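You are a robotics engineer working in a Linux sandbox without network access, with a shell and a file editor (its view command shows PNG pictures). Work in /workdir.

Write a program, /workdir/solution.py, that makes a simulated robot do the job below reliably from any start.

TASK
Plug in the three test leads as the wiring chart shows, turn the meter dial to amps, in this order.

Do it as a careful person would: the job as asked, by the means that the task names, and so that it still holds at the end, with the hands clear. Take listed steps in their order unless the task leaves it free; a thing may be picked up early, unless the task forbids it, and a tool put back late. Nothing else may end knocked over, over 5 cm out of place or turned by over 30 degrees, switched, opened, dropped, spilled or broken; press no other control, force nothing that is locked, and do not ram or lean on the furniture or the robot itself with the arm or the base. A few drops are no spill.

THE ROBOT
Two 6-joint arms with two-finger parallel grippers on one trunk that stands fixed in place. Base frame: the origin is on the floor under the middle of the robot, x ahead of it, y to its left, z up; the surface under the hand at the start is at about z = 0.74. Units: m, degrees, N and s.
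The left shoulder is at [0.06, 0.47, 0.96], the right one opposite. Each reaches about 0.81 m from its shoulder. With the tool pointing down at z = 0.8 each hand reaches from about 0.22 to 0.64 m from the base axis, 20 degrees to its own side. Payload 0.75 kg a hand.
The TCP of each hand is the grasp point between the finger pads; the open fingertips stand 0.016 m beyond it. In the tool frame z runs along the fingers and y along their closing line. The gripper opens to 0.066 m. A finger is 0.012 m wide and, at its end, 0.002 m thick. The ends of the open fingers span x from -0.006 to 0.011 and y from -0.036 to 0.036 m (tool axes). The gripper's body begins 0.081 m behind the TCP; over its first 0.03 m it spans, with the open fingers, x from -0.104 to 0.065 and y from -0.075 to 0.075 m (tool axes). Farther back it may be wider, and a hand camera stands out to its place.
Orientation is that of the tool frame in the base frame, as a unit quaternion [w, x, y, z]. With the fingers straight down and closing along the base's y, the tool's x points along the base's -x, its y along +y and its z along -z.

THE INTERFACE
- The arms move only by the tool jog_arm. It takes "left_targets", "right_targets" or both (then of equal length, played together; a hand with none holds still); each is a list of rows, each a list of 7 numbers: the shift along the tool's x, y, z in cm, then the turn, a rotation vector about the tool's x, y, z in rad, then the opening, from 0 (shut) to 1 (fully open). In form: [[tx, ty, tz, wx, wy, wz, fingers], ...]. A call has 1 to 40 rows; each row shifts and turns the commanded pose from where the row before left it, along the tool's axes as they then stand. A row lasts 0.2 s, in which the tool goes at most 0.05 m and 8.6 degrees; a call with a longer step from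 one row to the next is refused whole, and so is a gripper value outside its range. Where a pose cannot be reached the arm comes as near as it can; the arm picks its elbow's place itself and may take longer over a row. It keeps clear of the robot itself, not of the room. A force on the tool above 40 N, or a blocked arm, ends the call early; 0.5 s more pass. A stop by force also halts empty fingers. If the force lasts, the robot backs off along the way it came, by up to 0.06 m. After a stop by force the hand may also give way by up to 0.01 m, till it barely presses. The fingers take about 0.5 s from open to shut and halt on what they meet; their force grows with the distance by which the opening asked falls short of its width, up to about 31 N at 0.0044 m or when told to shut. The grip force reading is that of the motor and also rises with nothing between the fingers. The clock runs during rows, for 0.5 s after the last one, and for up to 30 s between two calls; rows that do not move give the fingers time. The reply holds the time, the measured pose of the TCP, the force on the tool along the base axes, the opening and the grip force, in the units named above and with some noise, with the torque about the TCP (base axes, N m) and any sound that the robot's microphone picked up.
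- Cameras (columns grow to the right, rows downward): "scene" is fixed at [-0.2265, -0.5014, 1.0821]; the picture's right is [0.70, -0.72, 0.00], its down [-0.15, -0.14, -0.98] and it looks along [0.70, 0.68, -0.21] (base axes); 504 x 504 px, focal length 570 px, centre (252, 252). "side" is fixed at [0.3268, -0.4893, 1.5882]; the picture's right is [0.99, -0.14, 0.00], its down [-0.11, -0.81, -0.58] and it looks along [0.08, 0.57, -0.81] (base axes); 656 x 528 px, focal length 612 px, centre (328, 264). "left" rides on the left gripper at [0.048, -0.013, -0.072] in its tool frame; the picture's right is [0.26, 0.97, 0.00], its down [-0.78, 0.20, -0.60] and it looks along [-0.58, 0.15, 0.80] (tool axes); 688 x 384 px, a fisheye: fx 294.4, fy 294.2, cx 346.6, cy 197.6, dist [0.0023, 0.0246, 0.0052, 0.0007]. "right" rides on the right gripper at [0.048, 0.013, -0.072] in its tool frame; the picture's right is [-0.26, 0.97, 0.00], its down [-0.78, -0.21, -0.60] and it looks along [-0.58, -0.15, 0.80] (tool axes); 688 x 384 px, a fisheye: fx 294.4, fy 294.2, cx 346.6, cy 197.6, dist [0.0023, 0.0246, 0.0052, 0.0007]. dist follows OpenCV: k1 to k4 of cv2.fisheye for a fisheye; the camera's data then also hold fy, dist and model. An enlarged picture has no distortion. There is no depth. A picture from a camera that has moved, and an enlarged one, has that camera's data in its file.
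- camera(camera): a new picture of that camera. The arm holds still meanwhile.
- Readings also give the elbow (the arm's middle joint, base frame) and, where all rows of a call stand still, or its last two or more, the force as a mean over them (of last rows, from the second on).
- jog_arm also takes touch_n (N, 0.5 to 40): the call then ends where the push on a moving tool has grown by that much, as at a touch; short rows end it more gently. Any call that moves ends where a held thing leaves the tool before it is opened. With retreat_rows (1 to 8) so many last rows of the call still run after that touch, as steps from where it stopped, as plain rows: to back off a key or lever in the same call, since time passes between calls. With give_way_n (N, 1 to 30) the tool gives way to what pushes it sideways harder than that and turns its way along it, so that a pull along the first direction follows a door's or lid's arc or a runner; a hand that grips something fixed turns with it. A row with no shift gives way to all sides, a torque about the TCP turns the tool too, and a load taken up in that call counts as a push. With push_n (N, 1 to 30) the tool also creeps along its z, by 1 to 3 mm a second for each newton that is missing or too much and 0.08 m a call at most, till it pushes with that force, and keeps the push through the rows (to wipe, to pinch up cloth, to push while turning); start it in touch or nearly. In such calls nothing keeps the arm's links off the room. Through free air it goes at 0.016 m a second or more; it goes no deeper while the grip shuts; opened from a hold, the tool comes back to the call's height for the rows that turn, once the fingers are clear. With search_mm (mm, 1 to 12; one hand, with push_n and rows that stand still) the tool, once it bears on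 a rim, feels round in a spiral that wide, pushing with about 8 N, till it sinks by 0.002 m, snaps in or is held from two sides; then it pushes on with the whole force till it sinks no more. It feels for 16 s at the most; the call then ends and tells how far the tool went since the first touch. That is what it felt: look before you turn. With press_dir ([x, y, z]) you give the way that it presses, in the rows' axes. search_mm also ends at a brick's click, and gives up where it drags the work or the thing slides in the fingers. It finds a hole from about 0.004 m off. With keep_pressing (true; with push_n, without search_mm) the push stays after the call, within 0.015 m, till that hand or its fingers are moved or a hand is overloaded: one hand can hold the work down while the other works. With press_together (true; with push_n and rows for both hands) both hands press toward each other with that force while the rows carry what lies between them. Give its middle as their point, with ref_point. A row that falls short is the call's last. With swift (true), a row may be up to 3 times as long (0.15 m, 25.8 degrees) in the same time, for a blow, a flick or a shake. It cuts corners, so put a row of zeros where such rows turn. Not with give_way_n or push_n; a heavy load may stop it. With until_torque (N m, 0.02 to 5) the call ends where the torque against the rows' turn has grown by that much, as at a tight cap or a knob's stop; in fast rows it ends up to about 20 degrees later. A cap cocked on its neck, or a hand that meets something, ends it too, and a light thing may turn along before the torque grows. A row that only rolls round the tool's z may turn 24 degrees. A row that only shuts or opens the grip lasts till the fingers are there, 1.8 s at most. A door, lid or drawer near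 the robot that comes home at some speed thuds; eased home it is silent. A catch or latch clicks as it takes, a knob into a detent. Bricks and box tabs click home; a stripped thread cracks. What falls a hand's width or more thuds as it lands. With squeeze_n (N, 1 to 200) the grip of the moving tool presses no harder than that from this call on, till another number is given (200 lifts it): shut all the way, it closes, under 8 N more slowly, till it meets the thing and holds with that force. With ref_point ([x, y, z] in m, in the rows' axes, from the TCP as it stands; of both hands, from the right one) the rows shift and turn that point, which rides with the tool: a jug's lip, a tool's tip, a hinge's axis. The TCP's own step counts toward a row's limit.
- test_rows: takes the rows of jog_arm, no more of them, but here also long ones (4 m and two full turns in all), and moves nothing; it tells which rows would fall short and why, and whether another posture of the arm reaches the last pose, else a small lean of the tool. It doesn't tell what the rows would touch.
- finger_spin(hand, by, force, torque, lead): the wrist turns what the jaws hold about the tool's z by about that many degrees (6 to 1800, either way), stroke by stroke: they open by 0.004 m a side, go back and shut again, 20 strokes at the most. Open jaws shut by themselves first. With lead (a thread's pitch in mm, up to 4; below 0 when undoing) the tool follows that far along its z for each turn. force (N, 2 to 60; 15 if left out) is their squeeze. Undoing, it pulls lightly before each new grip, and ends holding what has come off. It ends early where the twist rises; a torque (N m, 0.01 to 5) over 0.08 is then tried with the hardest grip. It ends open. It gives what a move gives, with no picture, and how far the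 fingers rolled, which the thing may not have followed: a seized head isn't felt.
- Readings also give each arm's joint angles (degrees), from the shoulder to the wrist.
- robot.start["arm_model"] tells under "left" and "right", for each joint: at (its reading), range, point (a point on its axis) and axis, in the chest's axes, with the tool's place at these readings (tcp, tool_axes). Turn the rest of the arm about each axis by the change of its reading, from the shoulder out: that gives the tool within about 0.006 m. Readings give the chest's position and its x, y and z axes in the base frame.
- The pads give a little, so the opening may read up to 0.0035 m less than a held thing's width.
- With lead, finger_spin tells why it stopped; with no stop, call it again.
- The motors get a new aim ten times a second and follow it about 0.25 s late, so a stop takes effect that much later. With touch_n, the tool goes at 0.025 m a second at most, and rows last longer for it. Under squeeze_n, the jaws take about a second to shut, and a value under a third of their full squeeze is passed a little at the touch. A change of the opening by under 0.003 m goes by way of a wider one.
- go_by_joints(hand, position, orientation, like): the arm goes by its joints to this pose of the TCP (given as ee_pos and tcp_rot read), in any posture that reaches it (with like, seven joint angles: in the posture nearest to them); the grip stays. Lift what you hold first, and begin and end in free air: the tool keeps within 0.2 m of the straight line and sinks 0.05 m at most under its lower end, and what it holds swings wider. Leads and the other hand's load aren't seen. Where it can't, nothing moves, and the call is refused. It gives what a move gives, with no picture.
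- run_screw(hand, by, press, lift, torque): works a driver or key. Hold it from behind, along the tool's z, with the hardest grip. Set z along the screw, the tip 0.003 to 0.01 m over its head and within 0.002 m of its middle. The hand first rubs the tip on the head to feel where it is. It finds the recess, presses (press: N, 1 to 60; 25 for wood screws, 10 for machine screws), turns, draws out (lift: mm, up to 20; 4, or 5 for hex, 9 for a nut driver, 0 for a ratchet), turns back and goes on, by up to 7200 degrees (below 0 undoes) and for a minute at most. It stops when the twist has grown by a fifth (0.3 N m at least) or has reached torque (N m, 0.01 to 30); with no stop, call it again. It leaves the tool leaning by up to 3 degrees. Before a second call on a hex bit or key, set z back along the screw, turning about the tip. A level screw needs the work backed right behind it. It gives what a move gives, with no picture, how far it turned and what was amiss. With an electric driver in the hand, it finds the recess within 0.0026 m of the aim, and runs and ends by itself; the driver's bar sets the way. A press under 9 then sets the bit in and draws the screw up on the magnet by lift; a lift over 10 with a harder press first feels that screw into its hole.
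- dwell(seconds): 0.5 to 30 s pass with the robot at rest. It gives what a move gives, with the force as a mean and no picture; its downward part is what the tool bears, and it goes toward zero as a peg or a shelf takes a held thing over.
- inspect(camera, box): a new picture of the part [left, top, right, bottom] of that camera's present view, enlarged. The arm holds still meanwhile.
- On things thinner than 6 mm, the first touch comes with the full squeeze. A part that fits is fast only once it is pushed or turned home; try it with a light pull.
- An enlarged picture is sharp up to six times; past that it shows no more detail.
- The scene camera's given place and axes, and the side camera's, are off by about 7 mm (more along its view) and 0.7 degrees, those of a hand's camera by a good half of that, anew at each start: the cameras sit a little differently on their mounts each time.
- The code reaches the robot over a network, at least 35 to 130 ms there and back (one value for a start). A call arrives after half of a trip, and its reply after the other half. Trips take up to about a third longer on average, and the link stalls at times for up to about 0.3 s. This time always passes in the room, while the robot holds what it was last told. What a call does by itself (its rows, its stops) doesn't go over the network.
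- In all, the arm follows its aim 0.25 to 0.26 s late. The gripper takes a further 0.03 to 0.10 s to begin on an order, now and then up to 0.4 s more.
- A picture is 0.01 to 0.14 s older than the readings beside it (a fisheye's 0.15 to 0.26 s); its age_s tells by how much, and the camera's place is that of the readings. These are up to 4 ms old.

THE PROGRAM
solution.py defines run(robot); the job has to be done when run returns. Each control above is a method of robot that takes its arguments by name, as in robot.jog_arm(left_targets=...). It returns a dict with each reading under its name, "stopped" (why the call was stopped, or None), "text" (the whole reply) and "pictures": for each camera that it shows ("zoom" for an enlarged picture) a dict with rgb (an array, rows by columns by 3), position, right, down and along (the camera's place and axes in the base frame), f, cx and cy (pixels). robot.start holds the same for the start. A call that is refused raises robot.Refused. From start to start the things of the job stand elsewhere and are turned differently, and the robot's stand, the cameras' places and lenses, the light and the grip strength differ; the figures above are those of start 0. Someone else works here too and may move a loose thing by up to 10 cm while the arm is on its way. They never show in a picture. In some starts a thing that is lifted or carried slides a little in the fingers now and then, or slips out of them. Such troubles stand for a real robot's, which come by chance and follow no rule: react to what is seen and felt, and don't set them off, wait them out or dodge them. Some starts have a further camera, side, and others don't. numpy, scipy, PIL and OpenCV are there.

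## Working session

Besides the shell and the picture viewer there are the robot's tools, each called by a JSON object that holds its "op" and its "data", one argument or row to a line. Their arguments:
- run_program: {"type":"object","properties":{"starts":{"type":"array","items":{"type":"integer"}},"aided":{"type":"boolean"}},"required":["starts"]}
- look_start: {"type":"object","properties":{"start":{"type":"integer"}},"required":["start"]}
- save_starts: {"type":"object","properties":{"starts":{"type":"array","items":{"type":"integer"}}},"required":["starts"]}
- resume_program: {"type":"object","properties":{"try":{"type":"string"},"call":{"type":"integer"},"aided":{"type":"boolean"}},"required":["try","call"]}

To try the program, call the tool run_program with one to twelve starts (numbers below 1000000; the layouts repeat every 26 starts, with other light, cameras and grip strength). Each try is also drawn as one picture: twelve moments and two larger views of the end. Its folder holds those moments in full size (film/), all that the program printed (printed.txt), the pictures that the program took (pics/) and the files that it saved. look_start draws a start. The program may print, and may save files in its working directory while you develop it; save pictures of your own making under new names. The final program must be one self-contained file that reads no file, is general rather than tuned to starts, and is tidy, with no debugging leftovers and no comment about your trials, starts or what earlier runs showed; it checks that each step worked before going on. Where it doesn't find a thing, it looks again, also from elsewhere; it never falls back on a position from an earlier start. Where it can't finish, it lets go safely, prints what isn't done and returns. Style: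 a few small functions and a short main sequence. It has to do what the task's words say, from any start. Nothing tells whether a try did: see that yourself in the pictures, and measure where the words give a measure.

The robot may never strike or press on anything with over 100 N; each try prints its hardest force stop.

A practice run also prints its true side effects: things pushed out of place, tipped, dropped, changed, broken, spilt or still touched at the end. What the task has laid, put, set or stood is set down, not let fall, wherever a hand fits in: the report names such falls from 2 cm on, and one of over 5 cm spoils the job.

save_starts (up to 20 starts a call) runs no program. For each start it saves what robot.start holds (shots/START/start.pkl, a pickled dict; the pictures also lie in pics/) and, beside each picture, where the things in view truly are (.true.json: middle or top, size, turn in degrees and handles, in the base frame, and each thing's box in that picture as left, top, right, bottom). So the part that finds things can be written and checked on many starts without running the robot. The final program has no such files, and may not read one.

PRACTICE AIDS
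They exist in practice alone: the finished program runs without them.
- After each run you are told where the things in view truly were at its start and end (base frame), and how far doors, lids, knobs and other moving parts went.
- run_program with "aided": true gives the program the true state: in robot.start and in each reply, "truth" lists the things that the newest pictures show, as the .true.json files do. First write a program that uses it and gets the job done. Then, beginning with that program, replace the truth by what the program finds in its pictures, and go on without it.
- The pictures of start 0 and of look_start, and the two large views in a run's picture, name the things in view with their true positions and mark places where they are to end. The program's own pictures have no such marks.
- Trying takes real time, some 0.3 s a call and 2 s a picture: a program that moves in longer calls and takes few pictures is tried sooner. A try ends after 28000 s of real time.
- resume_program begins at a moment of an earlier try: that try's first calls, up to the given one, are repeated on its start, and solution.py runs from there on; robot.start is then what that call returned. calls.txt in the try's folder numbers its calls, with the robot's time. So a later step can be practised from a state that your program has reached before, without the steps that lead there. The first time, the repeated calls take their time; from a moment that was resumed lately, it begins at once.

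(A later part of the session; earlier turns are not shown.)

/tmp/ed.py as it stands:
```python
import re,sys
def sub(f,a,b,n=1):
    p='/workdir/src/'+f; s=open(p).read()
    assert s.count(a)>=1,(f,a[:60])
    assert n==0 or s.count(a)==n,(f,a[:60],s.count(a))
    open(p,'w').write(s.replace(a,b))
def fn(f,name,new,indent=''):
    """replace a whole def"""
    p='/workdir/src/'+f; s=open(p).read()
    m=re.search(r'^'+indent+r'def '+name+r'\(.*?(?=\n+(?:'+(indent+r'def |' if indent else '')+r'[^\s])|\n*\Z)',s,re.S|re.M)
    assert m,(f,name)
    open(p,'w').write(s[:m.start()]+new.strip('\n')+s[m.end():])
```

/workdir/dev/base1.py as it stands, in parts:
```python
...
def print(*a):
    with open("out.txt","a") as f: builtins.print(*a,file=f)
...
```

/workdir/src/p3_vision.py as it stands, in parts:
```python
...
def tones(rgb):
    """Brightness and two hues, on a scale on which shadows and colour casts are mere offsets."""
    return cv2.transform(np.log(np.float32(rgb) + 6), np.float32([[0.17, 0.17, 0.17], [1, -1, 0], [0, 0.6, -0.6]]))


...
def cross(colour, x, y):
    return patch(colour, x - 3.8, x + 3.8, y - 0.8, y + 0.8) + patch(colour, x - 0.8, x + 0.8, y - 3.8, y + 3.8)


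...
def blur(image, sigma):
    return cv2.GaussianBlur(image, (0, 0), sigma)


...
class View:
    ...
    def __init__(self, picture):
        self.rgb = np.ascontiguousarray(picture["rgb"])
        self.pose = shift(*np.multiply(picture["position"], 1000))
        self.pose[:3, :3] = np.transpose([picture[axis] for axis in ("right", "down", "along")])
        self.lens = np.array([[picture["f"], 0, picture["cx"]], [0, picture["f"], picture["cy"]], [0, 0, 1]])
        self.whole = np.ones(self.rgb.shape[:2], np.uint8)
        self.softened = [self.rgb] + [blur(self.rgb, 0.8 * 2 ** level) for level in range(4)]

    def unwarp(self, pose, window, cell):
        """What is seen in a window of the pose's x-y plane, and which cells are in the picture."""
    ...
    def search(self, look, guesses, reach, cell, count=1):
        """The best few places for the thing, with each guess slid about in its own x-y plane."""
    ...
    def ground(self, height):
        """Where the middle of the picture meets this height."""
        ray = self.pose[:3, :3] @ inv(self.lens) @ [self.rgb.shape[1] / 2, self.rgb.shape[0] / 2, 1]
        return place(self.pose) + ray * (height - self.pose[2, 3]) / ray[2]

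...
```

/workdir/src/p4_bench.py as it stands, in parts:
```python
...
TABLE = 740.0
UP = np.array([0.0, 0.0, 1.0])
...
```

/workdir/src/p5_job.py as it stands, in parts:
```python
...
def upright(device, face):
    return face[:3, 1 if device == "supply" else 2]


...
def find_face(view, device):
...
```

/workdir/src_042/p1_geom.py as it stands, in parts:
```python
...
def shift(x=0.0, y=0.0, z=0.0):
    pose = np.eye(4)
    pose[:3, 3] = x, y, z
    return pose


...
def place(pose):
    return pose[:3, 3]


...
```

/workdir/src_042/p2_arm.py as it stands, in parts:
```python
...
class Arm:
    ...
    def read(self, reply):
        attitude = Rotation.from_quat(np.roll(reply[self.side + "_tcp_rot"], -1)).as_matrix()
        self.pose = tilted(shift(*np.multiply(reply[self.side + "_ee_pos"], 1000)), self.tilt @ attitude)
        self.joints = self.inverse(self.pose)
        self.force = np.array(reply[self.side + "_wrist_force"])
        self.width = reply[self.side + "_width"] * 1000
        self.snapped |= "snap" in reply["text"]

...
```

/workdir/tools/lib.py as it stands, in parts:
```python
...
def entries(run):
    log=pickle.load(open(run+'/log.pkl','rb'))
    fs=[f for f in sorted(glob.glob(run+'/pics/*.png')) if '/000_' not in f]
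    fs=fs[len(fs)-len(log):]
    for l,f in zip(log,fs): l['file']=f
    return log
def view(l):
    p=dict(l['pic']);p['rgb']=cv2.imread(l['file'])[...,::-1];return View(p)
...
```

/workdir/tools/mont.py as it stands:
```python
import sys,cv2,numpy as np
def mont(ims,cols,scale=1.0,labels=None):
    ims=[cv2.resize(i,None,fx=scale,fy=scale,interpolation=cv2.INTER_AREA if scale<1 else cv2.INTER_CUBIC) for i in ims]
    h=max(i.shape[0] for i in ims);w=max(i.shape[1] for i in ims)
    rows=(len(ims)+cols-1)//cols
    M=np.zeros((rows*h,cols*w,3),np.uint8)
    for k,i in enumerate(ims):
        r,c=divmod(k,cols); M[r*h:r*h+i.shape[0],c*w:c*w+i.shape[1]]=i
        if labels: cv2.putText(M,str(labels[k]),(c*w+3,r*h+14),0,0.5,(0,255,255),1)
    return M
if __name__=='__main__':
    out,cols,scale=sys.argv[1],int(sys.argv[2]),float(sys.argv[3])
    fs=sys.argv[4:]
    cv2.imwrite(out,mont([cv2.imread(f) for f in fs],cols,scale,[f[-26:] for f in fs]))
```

View /workdir/runs/045_start184/film.png

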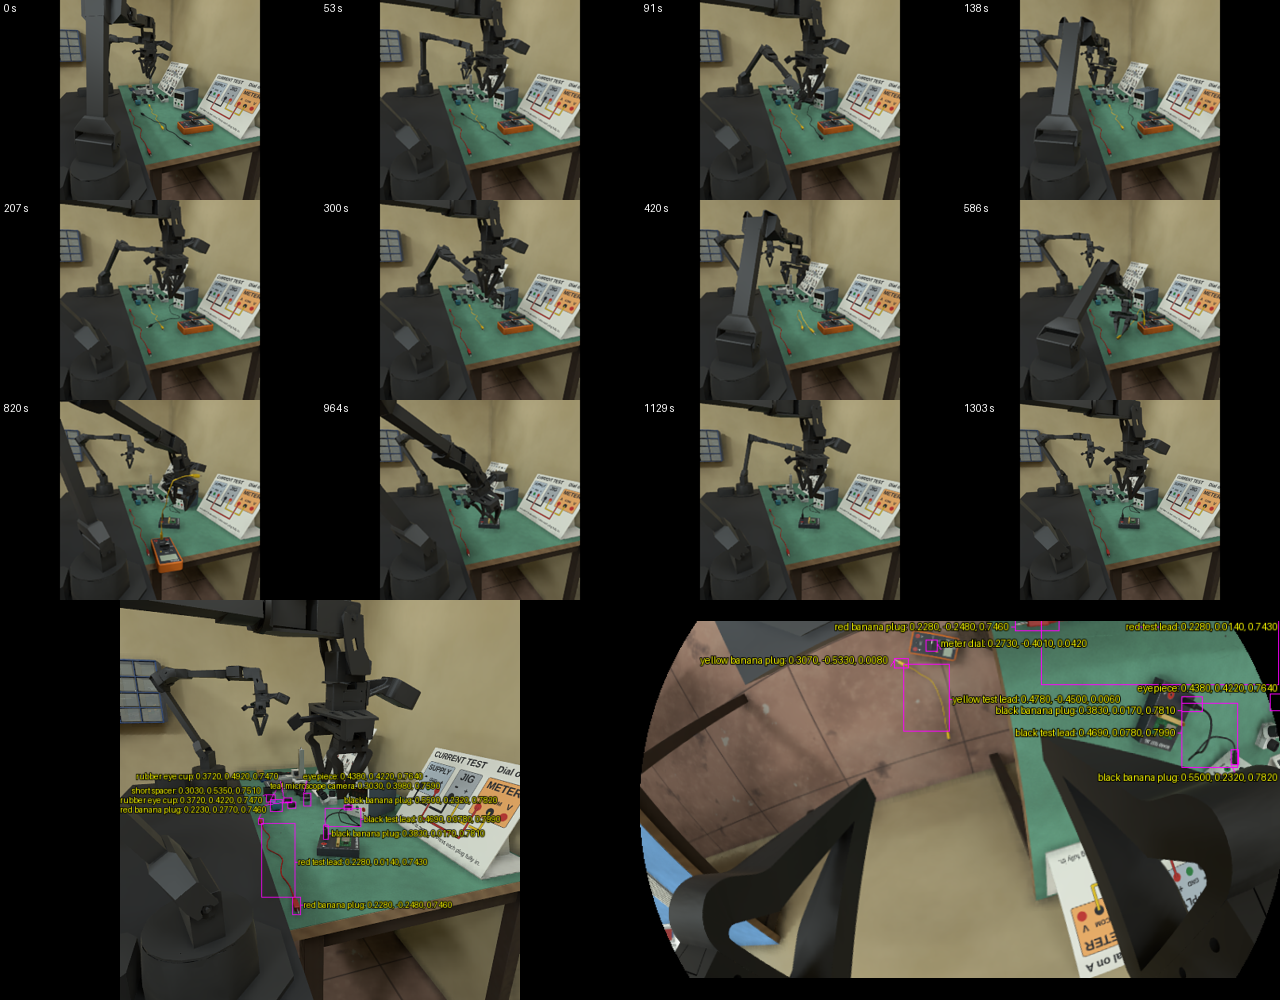

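```bash
cd /workdir && cat tools/ov.py; sed -n 733,832p runs/045_start184/out.txt | grep -v "^   lag\|^   faces\|^MARK\|^  step\|^  push" | cut -c1-190 | grep -v "^   #[0-9]* r1 "
```

```text
# usage: ov.py RUN cols size n n n ...   overlays of the logged fits
from lib import *
run=glob.glob('runs/'+sys.argv[1]+'*')[0]; cols=int(sys.argv[2]); size=int(sys.argv[3]); ns=sys.argv[4:]
ims=[]
E={l['n']:l for l in entries(run)}
for a in ns:
    raw=a.endswith('r'); full=a.endswith('f'); n=int(a.rstrip('rf'))
    l=E[n]; v=view(l); v.pose=l.get('pose',v.pose); it=[]
    if 'plug' in l: it.append((PLUGS[l['colour']],l['plug']))
    if 'pin' in l: it.append((PLUGS['red'],l['tool']@l['pin']@inv(PIN_TIP)))
    if 'face' in l: it.append((FACES[l['socket'][0]],l['face']))
    if 'dial' in l: it.append((DIAL,l['dial']))
    crop=None if full or not it else 1.3
    if raw: it=[(it[0][0]._replace(parts=[]),it[0][1])]
    im=overlay(v,it,crop,size,1.4)
    cv2.putText(im,str(n),(5,15),0,.5,(0,255,255)); ims.append(im)
while len(ims)%cols: ims.append(0*ims[0])
cv2.imwrite('v/o.png',np.vstack([np.hstack(ims[i:i+cols]) for i in range(0,len(ims),cols)]))
   #347 r10 t=568.5 rt=588 p=[397. -93. 885.] q=[ 68  32 108 -94  59 135] F=[ 5.8 11.1 -6.7] w=18.8
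   #348 r25 t=574.2 rt=590 p=[ 338.  -148.1  995.2] q=[48 17 80  2 88 17] F=[ -9.8 -11.2  -6.5] w=66.0
   #349 pic
   hole meter COM 0.007380375083669442
LOOK right [ 397.2 -135. ] {'meter': '(539 -111 776|-89)'} ['yellow 0.24 (316 -151 748|-136)']
PICK yellow (316 -151 748|-136) right for ('jig', '+') [40.  0. 12.  0.]
   #350 r15 t=582.2 rt=598 p=[ 322.4 -141.4  857.2] q=[ 52  50  60  -2 111  -3] F=[3.7 3.7 3.5] w=56.0
   #351 pic
sight yellow 0.7 (322 -159 746|-136) [ 2.  10.3 -2.7] [-0.2  0.1  0.7]
   #352 r4 t=584.2 rt=600 p=[ 330.8 -149.7  786. ] q=[ 51  56  62  -3 102  -4] F=[ 0.2 -0.8  4.1] w=36.0
   #353 pic
sight yellow 0.75 (319 -153 746|-135) [-2.7 -6.   0.8] [-0.2  0.   0.2]
tilt [4.7 1.6 0.4]
   #354 r3 t=586.0 rt=602 p=[ 327.5 -137.2  773.6] q=[ 53  61  55  -5 106   0] F=[-13.  -17.4   4.7] w=26.0
  down [-1.5 -0.2  0.2] [ 0  0 -1] s [2 0 0] F [10 10  6]
  down [-0. -0. -0.] [0 0 0] s [2 0 0] F [ 8 16 11]
   #365 r3 t=595.1 rt=608 p=[ 327.4 -139.7  773.6] q=[ 53  63  53  -5 109   0] F=[12.  16.5 -8.1] w=11.2
width 11.2
   #366 pic
in hand [ 0.4  0.5 -0. ] pitch -1.9 tip [ 1.2  0.2 -1.3]
   #367 r4 t=597.3 rt=612 p=[ 327.1 -139.7  843. ] q=[ 53  55  54  -6 115  -1] F=[11.3 16.4 -5.6] w=11.2
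INSERT ('jig', '+') right bearing [  6. -90.] [ 51.  57.  60. -56.  32.  77.]
   #368 r26 t=603.2 rt=619 p=[530.6 -10.5 855. ] q=[ 52  47  70 -56  32  78] F=[-11.  -13.2   3.6] w=11.2
   #369 pic
socket 0.7 moved [-0.4 -2.   0.2] tilt [3.8 1.1 0. ]
   #370 r6 t=605.2 rt=623 p=[555.1   2.5 823.8] q=[ 52  58  56 -54  38  72] F=[-11.4 -15.7   4. ] w=11.2
   #372 pic
socket 0.68 moved [-0.1  1.5  0.3] tilt [ 3.6  1.3 -0. ]
EVENT #386  ['heard: snap']
RESULT ('jig', '+') True
   #390 r11 t=623.2 rt=647 p=[507.9 -20.9 866.5] q=[ 55  44  73 -57  39  78] F=[ 15.   16.5 -15.1] w=18.8
   #391 r25 t=624.6 rt=649 p=[504.  -28.7 871.2] q=[ 55  44  70 -50  45  69] F=[ 3.7  3.8 -2.6] w=18.8
EVENT #391 stopped in row 4 (right hand): the force on the tool passed its limit at 40 N (the readings are from after the stop); the commanded pose is now the measured one []
TROUBLE #391 the right arm stopped early
```

```bash
cd /workdir && sed -n 832,866p runs/045_start184/out.txt | grep -v "^   lag\|^   faces\|^MARK\|^  step\|^  push" | cut -c1-150; ls runs/045_start184/film; python3 tools/ov.py 045_start184 4 360 349f 351f 369f 372f; python3 - <<'EOF'
import cv2,glob,numpy as np
f=sorted(glob.glob('/workdir/runs/045_start184/film/*'))
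o=cv2.imread('/workdir/v/o.png')
ims=[cv2.resize(cv2.imread(x),(720,720)) for x in f[7:9]]
cv2.imwrite('/workdir/v/o.png',np.vstack([o,np.hstack(ims)]))
EOF
```

```text
   #393 r1 t=626.1 rt=651 p=[503.3 -28.9 868.8] q=[ 55  44  70 -50  45  69] F=[ 8.1  9.5 -6.7] w=18.8
   #394 r6 t=627.5 rt=653 p=[483.7 -34.9 855.3] q=[ 56  43  74 -49  45  69] F=[ 1.8  1.5 -2. ] w=18.8
EVENT #394 stopped in row 4 (right hand): the force on the tool passed its limit at 40 N (the readings are from after the stop); the commanded pose is
   #395 r1 t=628.3 rt=654 p=[484.  -34.8 855.3] q=[ 56  43  74 -49  45  69] F=[-3.8 -7.1 -3. ] w=24.0
   #396 r25 t=629.9 rt=656 p=[481.5 -42.  865.7] q=[ 56  43  71 -45  52  61] F=[ 5.2  4.4 -2.6] w=24.0
EVENT #396 stopped in row 5 (right hand): the force on the tool passed its limit at 40 N (the readings are from after the stop); the commanded pose is
TROUBLE #396 the right arm stopped early
   #397 r1 t=630.8 rt=657 p=[481.1 -42.3 864.1] q=[ 56  43  71 -44  52  61] F=[ 5.9  6.6 -6.4] w=24.0
   #398 r1 t=631.8 rt=658 p=[480.9 -42.5 863.8] q=[ 56  43  71 -44  52  61] F=[ 7.6  9.4 -6.2] w=18.8
   #399 r6 t=633.0 rt=660 p=[464.5 -46.7 853.9] q=[ 57  43  73 -44  53  61] F=[ 1.7  2.6 -2.5] w=18.8
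EVENT #399 stopped in row 4 (right hand): the force on the tool passed its limit at 40 N (the readings are from after the stop); the commanded pose is
   #400 r1 t=634.0 rt=661 p=[465.3 -45.8 853.9] q=[ 57  43  73 -44  53  61] F=[ 3.2  3.  -1.9] w=24.0
   #401 r25 t=635.6 rt=664 p=[460.6 -51.4 868.1] q=[ 57  43  69 -40  60  54] F=[ 4.2  4.7 -1.3] w=24.0
EVENT #401 stopped in row 5 (right hand): the force on the tool passed its limit at 40 N (the readings are from after the stop); the commanded pose is
TROUBLE #401 the right arm stopped early
   #402 r1 t=636.4 rt=665 p=[460.7 -51.7 865.4] q=[ 57  43  70 -41  60  54] F=[ 8.2 11.9 -4.5] w=24.0
   #403 r1 t=637.4 rt=666 p=[460.  -52.1 864.1] q=[ 58  43  70 -41  59  54] F=[ 8.9 12.4 -4.6] w=18.8
   #404 r6 t=639.2 rt=668 p=[439.5 -59.1 865.8] q=[ 59  42  71 -39  64  52] F=[ 4.7  4.6 -2.6] w=18.8
EVENT #404 stopped in row 6 (right hand): the arm was blocked; the commanded pose is now the measured one []
   #405 r1 t=640.0 rt=669 p=[439.1 -59.3 864.3] q=[ 59  42  71 -40  64  52] F=[ 4.5  6.2 -3.1] w=24.0
   #406 r25 t=641.7 rt=672 p=[432.  -64.6 886.7] q=[ 60  42  66 -37  74  44] F=[ 5.2  6.2 -2.3] w=24.0
EVENT #406 stopped in row 6 (right hand): the arm was blocked; the commanded pose is now the measured one []
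TROUBLE #406 the right arm stopped early
   #407 r1 t=642.5 rt=673 p=[432.3 -64.6 886.6] q=[ 60  42  66 -37  74  44] F=[ 6.   8.5 -7.4] w=24.0
   #408 r1 t=643.4 rt=674 p=[431.7 -64.1 886.6] q=[ 60  42  66 -37  74  44] F=[ 6.7  9.6 -7.4] w=18.8
   #409 r6 t=645.4 rt=676 p=[408.3 -62.3 894. ] q=[ 62  43  63 -35  81  41] F=[ 3.6  3.6 -8.1] w=18.8
EVENT #409 stopped in row 6 (right hand): the arm was blocked; the commanded pose is now the measured one []
   #410 r1 t=646.4 rt=678 p=[408.  -62.2 893.4] q=[ 62  43  63 -35  81  41] F=[ 2.5  3.4 -7.1] w=24.0
   #411 r26 t=648.1 rt=680 p=[400.5 -63.5 922.3] q=[ 62  44  56 -34  90  34] F=[ 3.9  8.6 -2.5] w=24.0
EVENT #411 stopped in row 6 (right hand): the arm was blocked; the commanded pose is now the measured one ['heard: pop']
TROUBLE #411 the right arm stopped early
   #412 r1 t=648.9 rt=681 p=[401.8 -64.  921.7] q=[ 62  44  56 -35  90  34] F=[ 9.9 22.6 -1.9] w=24.0
   #413 r1 t=649.8 rt=682 p=[401.8 -64.1 921.9] q=[ 62  44  56 -35  90  34] F=[ 7.7 16.5 -1.9] w=18.8
   #414 r6 t=651.6 rt=685 p=[385.9 -51.8 972.5] q=[ 65  44  47 -36  99  30] F=[ -5.2 -11.5  -6.9] w=18.8
00_0s.png
01_53s.png
02_91s.png
03_138s.png
04_207s.png
05_300s.png
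06_420s.png
07_586s.png
08_820s.png
09_964s.png
10_1129s.png
11_1303s.png
```

View /workdir/v/o.png

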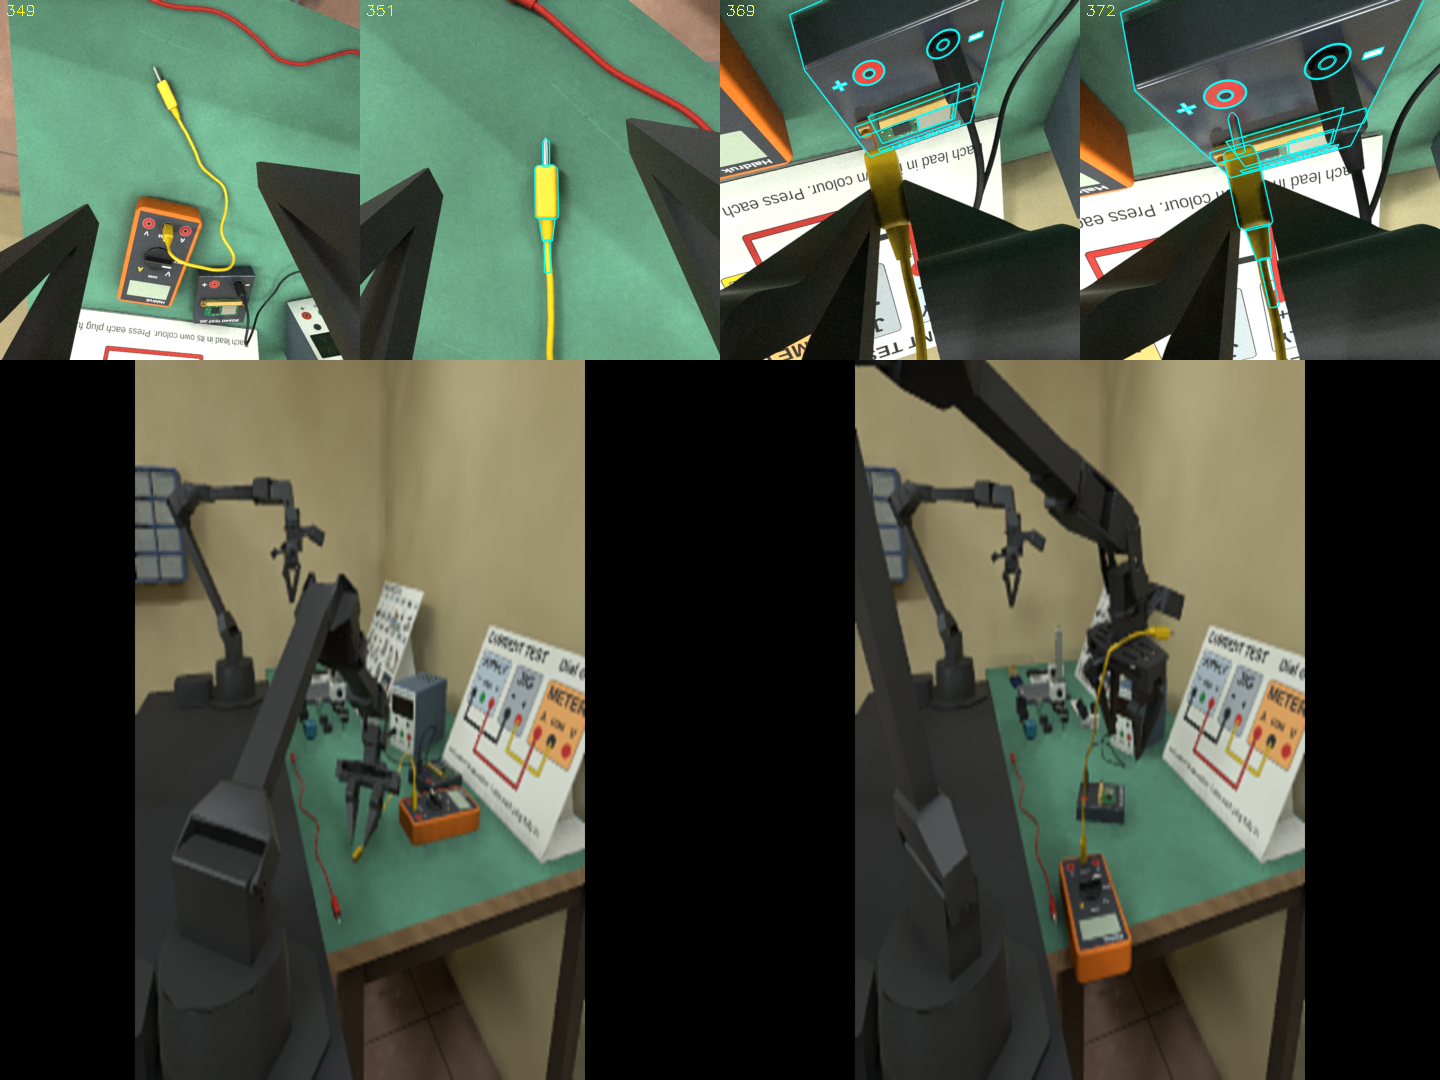

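```bash
cd /workdir && grep -n "pic$\|^PICK\|^SHIFT\|^LOOK\|^INSERT" runs/045_start200/out.txt | cut -d: -f2- | cut -c1-48 | tr -s ' ' | tr '\n' ';' | sed 's/ pic;//g'; echo; grep -A22 "^PICK red (234" runs/045_start200/out.txt | grep -v "lag\|step" | cut -c1-140;  grep -B8 -A3 "^INSERT ('supply', '+" runs/045_start200/out.txt | grep -v "lag\|step" | cut -c1-140
```

```text
 #3LOOK left [540. 190.] {'supply': '(585 180 740|-; #5LOOK left [540. 20.] {'jig': '(590 -32 770|-109; #8LOOK right [ 540. -170.] {'meter': '(567 -190 77; #10LOOK right [ 400. -190.] {'meter': '(567 -189 77; #12LOOK right [400. -50.] {'supply': '(584 163 740|; #15LOOK left [400. 90.] {'jig': '(590 -28 770|-109; #17LOOK left [400. 230.] {'supply': '(586 184 740|-; #19LOOK left [346.4 257.3] {'supply': '(586 186 740;PICK yellow (348 260 744|107) left for ('jig', '; #21 #23 #36INSERT ('jig', '+') left bearing [ 6. -90.] [ 5; #39 #42 #63LOOK right [ 445.6 -127.9] {'meter': '(567 -188 ;PICK yellow (423 -118 749|172) right for ('meter; #65 #67 #80INSERT ('meter', 'COM') right bearing [ 11. -90.; #83 #86 #107LOOK left [481.4 260.5] {'supply': '(587 175 740;PICK black (479 250 742|76) left for ('supply', ; #109 #111 #124INSERT ('supply', '-') left bearing [12. 80.] [ ; #127 #130 #152LOOK right [ 358. -168.8] {'jig': '(582 -50 770; #154LOOK right [289.8 130.3] {} [];SHIFT black (363 -165 740|-105) right to (290 13; #156 #158 #181LOOK left [290.7 143.4] {} ['red 0.23 (228 346 7;PICK black (273 164 744|91) left for ('jig', '-'; #183 #185 #198INSERT ('jig', '-') left bearing [ 6. -90.] [ 5; #201 #204 #219LOOK left [228.5 346.2] {} ['red 0.22 (234 336 7;PICK red (234 336 746|93) left for ('supply', '+; #221 #223 #234INSERT ('supply', '+') left bearing [15. 90.] [ ; #237 #240 #263LOOK right [ 267.7 -191.9] {} ['red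 0.22 (263 -1;PICK red (263 -164 742|-92) right for ('meter', ; #265 #267 #279INSERT ('meter', 'A') right bearing [ 8. -120.; #282 #285 #302LOOK left [585.1 186.9] {'supply': '(586 176 740; #305LOOK right [599.3 -26.9] {'meter': '(566 -190 77; #308LOOK left [585.9 176.2] {'supply': '(585 176 740; #311LOOK right [579.6 -48.7] {'meter': '(567 -189 77; #313 #315 #330
PICK red (234 336 746|93) left for ('supply', '+') [40. 14. 24.  0.]
   #220 l16 t=356.1 rt=379 p=[264.6 332.1 853.9] q=[ 38  21 114  -6  85 -27] F=[ 2.9 -1.4  4.4] w=56.2
   #221 pic
sight red 0.74 (248 334 748|95) [ -3.1 -14.2   1.7] [-0.2  0.1  1.9]
   #222 l4 t=358.1 rt=381 p=[257.9 318.8 791.1] q=[ 39  31 114  -2  76 -25] F=[-2.1 -9.1 18.1] w=34.2
   #223 pic
sight red 0.74 (250 332 750|95) [-1.8 -2.3  2.1] [-0.2 -0.2  0.2]
tilt [-1.7 -1.8  0.6]
   #224 l3 t=359.8 rt=383 p=[260.2 321.7 769. ] q=[ 39  37 111  -3  77 -24] F=[-7.2  6.   4.8] w=30.2
   #225 l1 t=360.6 rt=384 p=[259.1 319.3 765.1] q=[ 40  38 110  -4  77 -24] F=[-8.5  5.6  4.1] w=30.2
   #226 l1 t=361.3 rt=384 p=[259.5 319.1 764.7] q=[ 40  38 110  -4  78 -24] F=[-8.   4.9 15.2] w=29.9
   #227 l1 t=362.1 rt=384 p=[259.5 319.  764.8] q=[ 40  38 109  -4  78 -24] F=[-8.9  6.9  8.6] w=29.9
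  down [-6.  -0.6  0.8] [0 1 1] s [1 0 0] F [ 9 -7  9]
   #228 l1 t=362.9 rt=385 p=[259.8 318.9 764.3] q=[ 40  39 109  -4  78 -24] F=[-7.7  6.8  7.3] w=16.6
   #229 l1 t=364.1 rt=386 p=[260.6 319.3 763.2] q=[ 40  39 109  -4  78 -24] F=[-5.3  5.2 14.6] w=18.0
   #230 l1 t=364.9 rt=386 p=[260.7 319.3 763.1] q=[ 40  39 109  -4  79 -24] F=[-6.5  6.6 23.8] w=18.0
   #233 l3 t=368.5 rt=389 p=[260.  322.7 775.4] q=[ 40  38 109  -4  81 -24] F=[ 6.2 -7.1 -8.7] w=10.8
width 10.8
   #234 pic
in hand [ 1.  -0.7 -0. ] pitch -0.5 tip [ 0.6 -0.1 -0.3]
   #235 l4 t=370.8 rt=392 p=[275.2 332.8 842.9] q=[ 37  28 108  -6  91 -27] F=[-2.   0.  -7.8] w=10.8
MARK 235 t 370.8
INSERT ('supply', '+') left bearing [15. 90.] [ 45.  49.  77. -55.  45. -83.]
   #236 l27 t=376.8 rt=397 p=[508.8 132.3 809.6] q=[ 49  43  83 -55  47 -79] F=[-9.7  8.9  3.5] w=10.8
   #237 pic
```

```bash
cd /workdir && python3 tools/ov.py 045_start200 4 340 19f 107f 181f 219f 221f 223f 234f 302f
```

```text
(no output)
```

View /workdir/v/o.png

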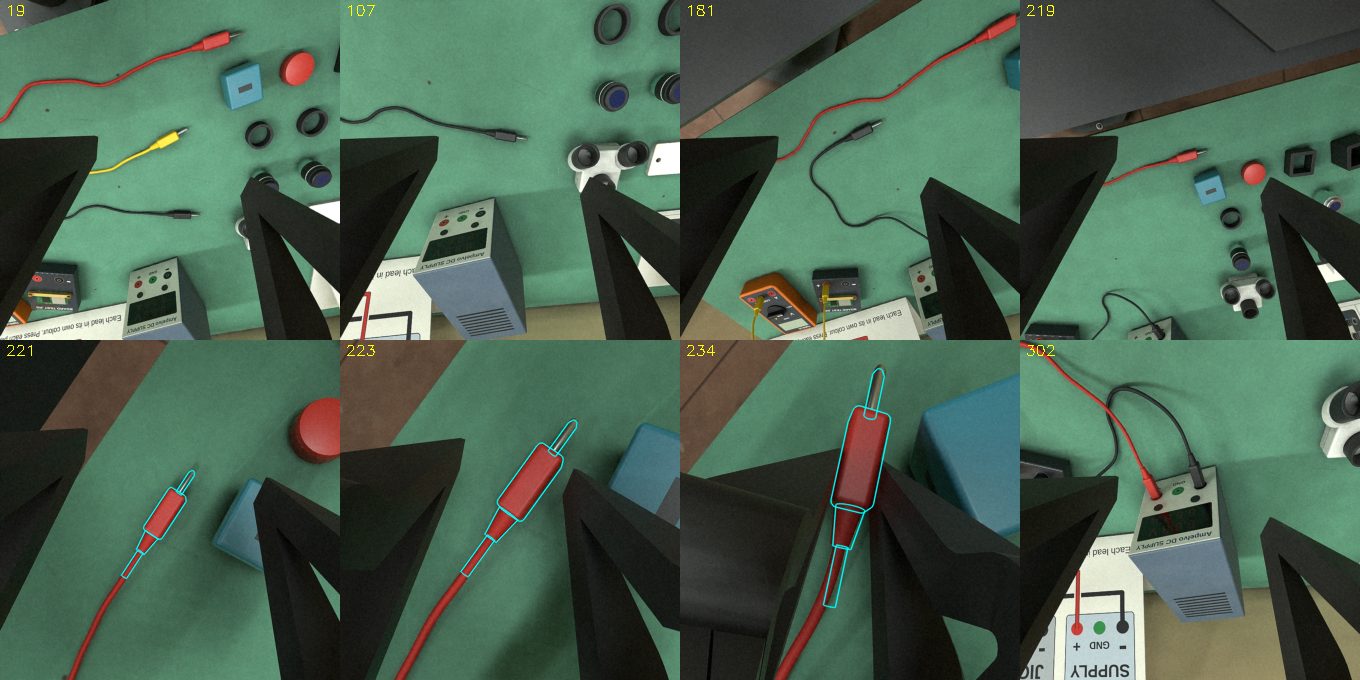

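```bash
cd /workdir && cat > tools/t21.py <<'EOF'
from lib import *
import re
def say(*a): pass
for run in sum([sorted(glob.glob('runs/'+a)) for a in sys.argv[1:]],[]):
    txt=open(run+'/out.txt').read().split('\n'); n=0; looks={}
    for t in txt:
        if t.endswith(' pic'): n=int(t.split()[0][1:])
        if t.startswith('LOOK'): looks[n]=t
    print(run)
    out={'left':[], 'right':[]}
    for l in entries(run):
        if l['n'] in looks:
            d=re.search(r"\{'(\w+)'",looks[l['n']])
            if not d: continue
            d=d.group(1); v=view(l); v.pose=l['pose']; s,f=find_face(v,d)
            u=upright(d,f); r=np.degrees(np.cross(u,UP))
            out[l['args']['camera']].append(f"{d[0]}({r[0]:.1f},{r[1]:.1f})")
    for k,o in out.items(): print('  ',k,' '.join(o))
EOF
python3 tools/t21.py 045_start200 045_start206 045_start189 045_start191 045_start196 043_start132; cat tools/plan.py | head -40
```

```text
runs/045_start200
   left s(0.7,-4.5) j(-0.3,-4.6) j(-1.1,-4.4) s(-0.1,-4.4) s(-0.2,-4.4) s(0.8,-4.3) s(0.9,-4.5) s(0.8,-4.5)
   right m(-0.7,-0.5) m(-0.7,-0.8) s(-0.1,-1.0) m(-0.4,-0.4) j(-0.5,-1.1) m(-0.4,0.5) m(-0.4,-0.0)
runs/045_start206
   left s(-0.6,-2.4) j(-1.5,-2.5) j(-0.8,-3.0) s(0.2,-2.9) j(-0.5,-2.5) s(0.4,-2.9) s(0.1,-2.9) s(-0.4,-2.8) j(-1.5,-2.4) s(-0.4,-2.7)
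   right j(-0.8,0.8) m(-0.4,1.5) m(-0.5,1.1) m(0.6,1.3)
runs/045_start189
   left s(1.6,-0.5) j(1.6,-0.8) j(1.2,-1.3) s(2.1,-0.9) s(2.1,-0.4) m(2.1,-1.2) m(2.3,-1.2) m(2.1,-1.1) s(2.1,-1.0) s(1.8,-0.8) j(0.4,-0.3) s(1.8,-0.8)
   right m(1.8,0.8) m(1.9,0.9) m(2.1,0.9) m(2.1,0.9)
runs/045_start191
   left s(-1.4,2.9) j(0.4,3.5) j(-0.8,2.9) s(-0.8,2.7) s(-1.5,2.5) s(-0.6,2.6) s(-1.0,2.6) s(-1.0,2.7) s(-1.0,2.7)
   right m(0.7,2.7) m(0.7,2.7) m(0.5,2.7) m(0.9,2.6) m(0.6,2.8) m(0.7,2.7)
runs/045_start196
   left s(-0.1,1.4) m(0.5,1.8) m(0.2,1.7) j(-1.2,1.9) j(-0.7,1.9) s(-1.3,1.5) s(-1.0,1.5) s(-0.1,1.7) s(-0.7,1.1) s(-0.1,1.4) j(-1.3,3.2) s(-0.2,1.3) j(-1.3,3.4)
   right m(1.5,3.2) m(0.6,3.3) j(0.9,3.0) m(0.4,2.8) m(0.4,2.8)
runs/043_start132
   left s(-4.6,1.4) m(-4.1,3.0) s(-4.7,1.2) j(-5.1,2.6)
   right m(5.8,1.1) m(5.0,1.6)
from lib import *
class R: start=pickle.load(open('shots/0/start.pkl','rb'))
A=[Arm(R,'left'),Arm(R,'right')]
def layout(s):
    T=[]
    for d in glob.glob('shots/*'):
        if int(d.split('/')[1])%26==s:
            for f in glob.glob(d+'/pics/*.true.json'):
                X=json.load(open(f)); T+=X if isinstance(X,list) else X.get('things',X)
    os.makedirs('/tmp/lay',exist_ok=True); pickle.dump(T,open('/tmp/lay/truth.pkl','wb')); return truth('/tmp/lay')
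for n in (map(int,sys.argv[1:]) if sys.argv[1:] else range(26)):
    F,PL=layout(n); b=Bench(); b.faces=F; b.plugs=[Plug(0,c,p) for c,p in PL]; out=[]; t=time.time()
    if len(F)<3: print(n,'faces missing'); continue
    for c in WIRING:
        for k,s in enumerate(WIRING[c]):
            ps=[p for cc,p in PL if cc==c and (p[1,0]>0)==(k==0)]
            if not ps: out.append('?'); b.filled.add(s); continue
            pl=b.plan_plugging(A,ps[0],s)
            if pl: out.append("%s%d,%d,%d,%d m%d b%d"%(pl[0].side[0],*pl[1],*b.best_bearing(pl[0],s,grasp(pl[1].lean))))
            else:
                try:
                    a,h,T=b.plan_shifting(A,ps[0],s,b.socket(*WIRING[c][0]) if k else None); out.append("SHIFT %s%d,%d,%d,%d d%d %s"%(a.side[0],*h,distance(T,ps[0]),"(%d %d|%d)->(%d %d|%d)"%(*place(ps[0])[:2],heading(ps[0][:,0]),*place(T)[:2],heading((T@inv(grasp(h.lean,0,squared(h),h.back)))[:,0]))))
                except Trouble: out.append('NONE')
            b.filled.add(s)
    print(n,round(time.time()-t),' | '.join(out))
```

```bash
cd /workdir && cp -r src src_045 && cat > /tmp/e3.py <<'EOF'
from ed import *
fn('p3_vision.py','covered','''    def off_mat(self, pose, window, cell):
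        """The cells of a window of the table in which the green mat doesn't show."""
        image, inside = self.unwarp(pose, window, cell)
        _, redness, yellowness = cv2.split(tones(image))
        return (redness > -0.2) | (yellowness < self.mat_yellowness - 0.14) | (inside == 0)

    def bulk(self, plane, window, cell):
        """The cells of a window of the table that are taken up by things much thicker than a plug."""
        round_brush = cv2.getStructuringElement(cv2.MORPH_ELLIPSE, (int(23 / cell),) * 2)
        return cv2.morphologyEx(np.uint8(blur(np.float32(self.off_mat(plane, window, cell)), 2 / cell) > 0.5), cv2.MORPH_OPEN, round_brush)

    def clutter(self, plane, reach):
        """Boxes, with their poses, round the small things that stand about on the table."""
        _, _, sizes, _ = cv2.connectedComponentsWithStats(self.bulk(plane, (-reach, reach, -reach, reach), 1))
        return [(plane @ shift(x - reach, y - reach), ((0, 0, 0), (length, width, 45)))
                for x, y, length, width, _ in sizes if max(length, width) < 90]
''','    ')
sub('p3_vision.py','''        self.softened =''','''        self.mat_yellowness = np.median(tones(self.rgb[::16, ::16])[..., 2])
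        self.softened =''')
EOF
python3 /tmp/e3.py; cat > tools/t22.py <<'EOF'
from lib import *
ims=[]
for run in sum([sorted(glob.glob('runs/'+a)) for a in sys.argv[2:]],[]):
    txt=open(run+'/out.txt').read().split('\n'); n=0; looks={}
    for t in txt:
        if t.endswith(' pic'): n=int(t.split()[0][1:])
        if t.startswith('PICK') or t.startswith('SHIFT'): looks[n]=t
    for l in entries(run):
        if l['n'] in looks:
            v=view(l); v.pose=l['pose']; g=v.ground(TABLE)
            if not eval(sys.argv[1]): continue
            P=shift(*g); R=200; W=(-R,R,-R,R)
            im=np.ascontiguousarray(v.unwarp(P,W,1)[0][...,::-1]); m=v.off_mat(P,W,1)
            im[~m]//=3
            for p,(lo,hi) in v.clutter(P,R):
                a=place(p)-g+R; cv2.rectangle(im,np.int32(a[:2]),np.int32(a[:2]+hi[:2]),(255,255,0))
            cv2.putText(im,run[-3:]+' '+str(l['n']),(5,15),0,.6,(0,255,255))
            ims.append(cv2.resize(im,(240,240),interpolation=cv2.INTER_AREA))
print(len(ims)); ims=ims[:30]
while len(ims)%6: ims.append(0*ims[0])
cv2.imwrite('v/o.png',np.vstack([np.hstack(ims[i:i+6]) for i in range(0,len(ims),6)]))
EOF
python3 tools/t22.py 'g[1]>290' '045_*' '042_*' '038_*'
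```

```text
24
```

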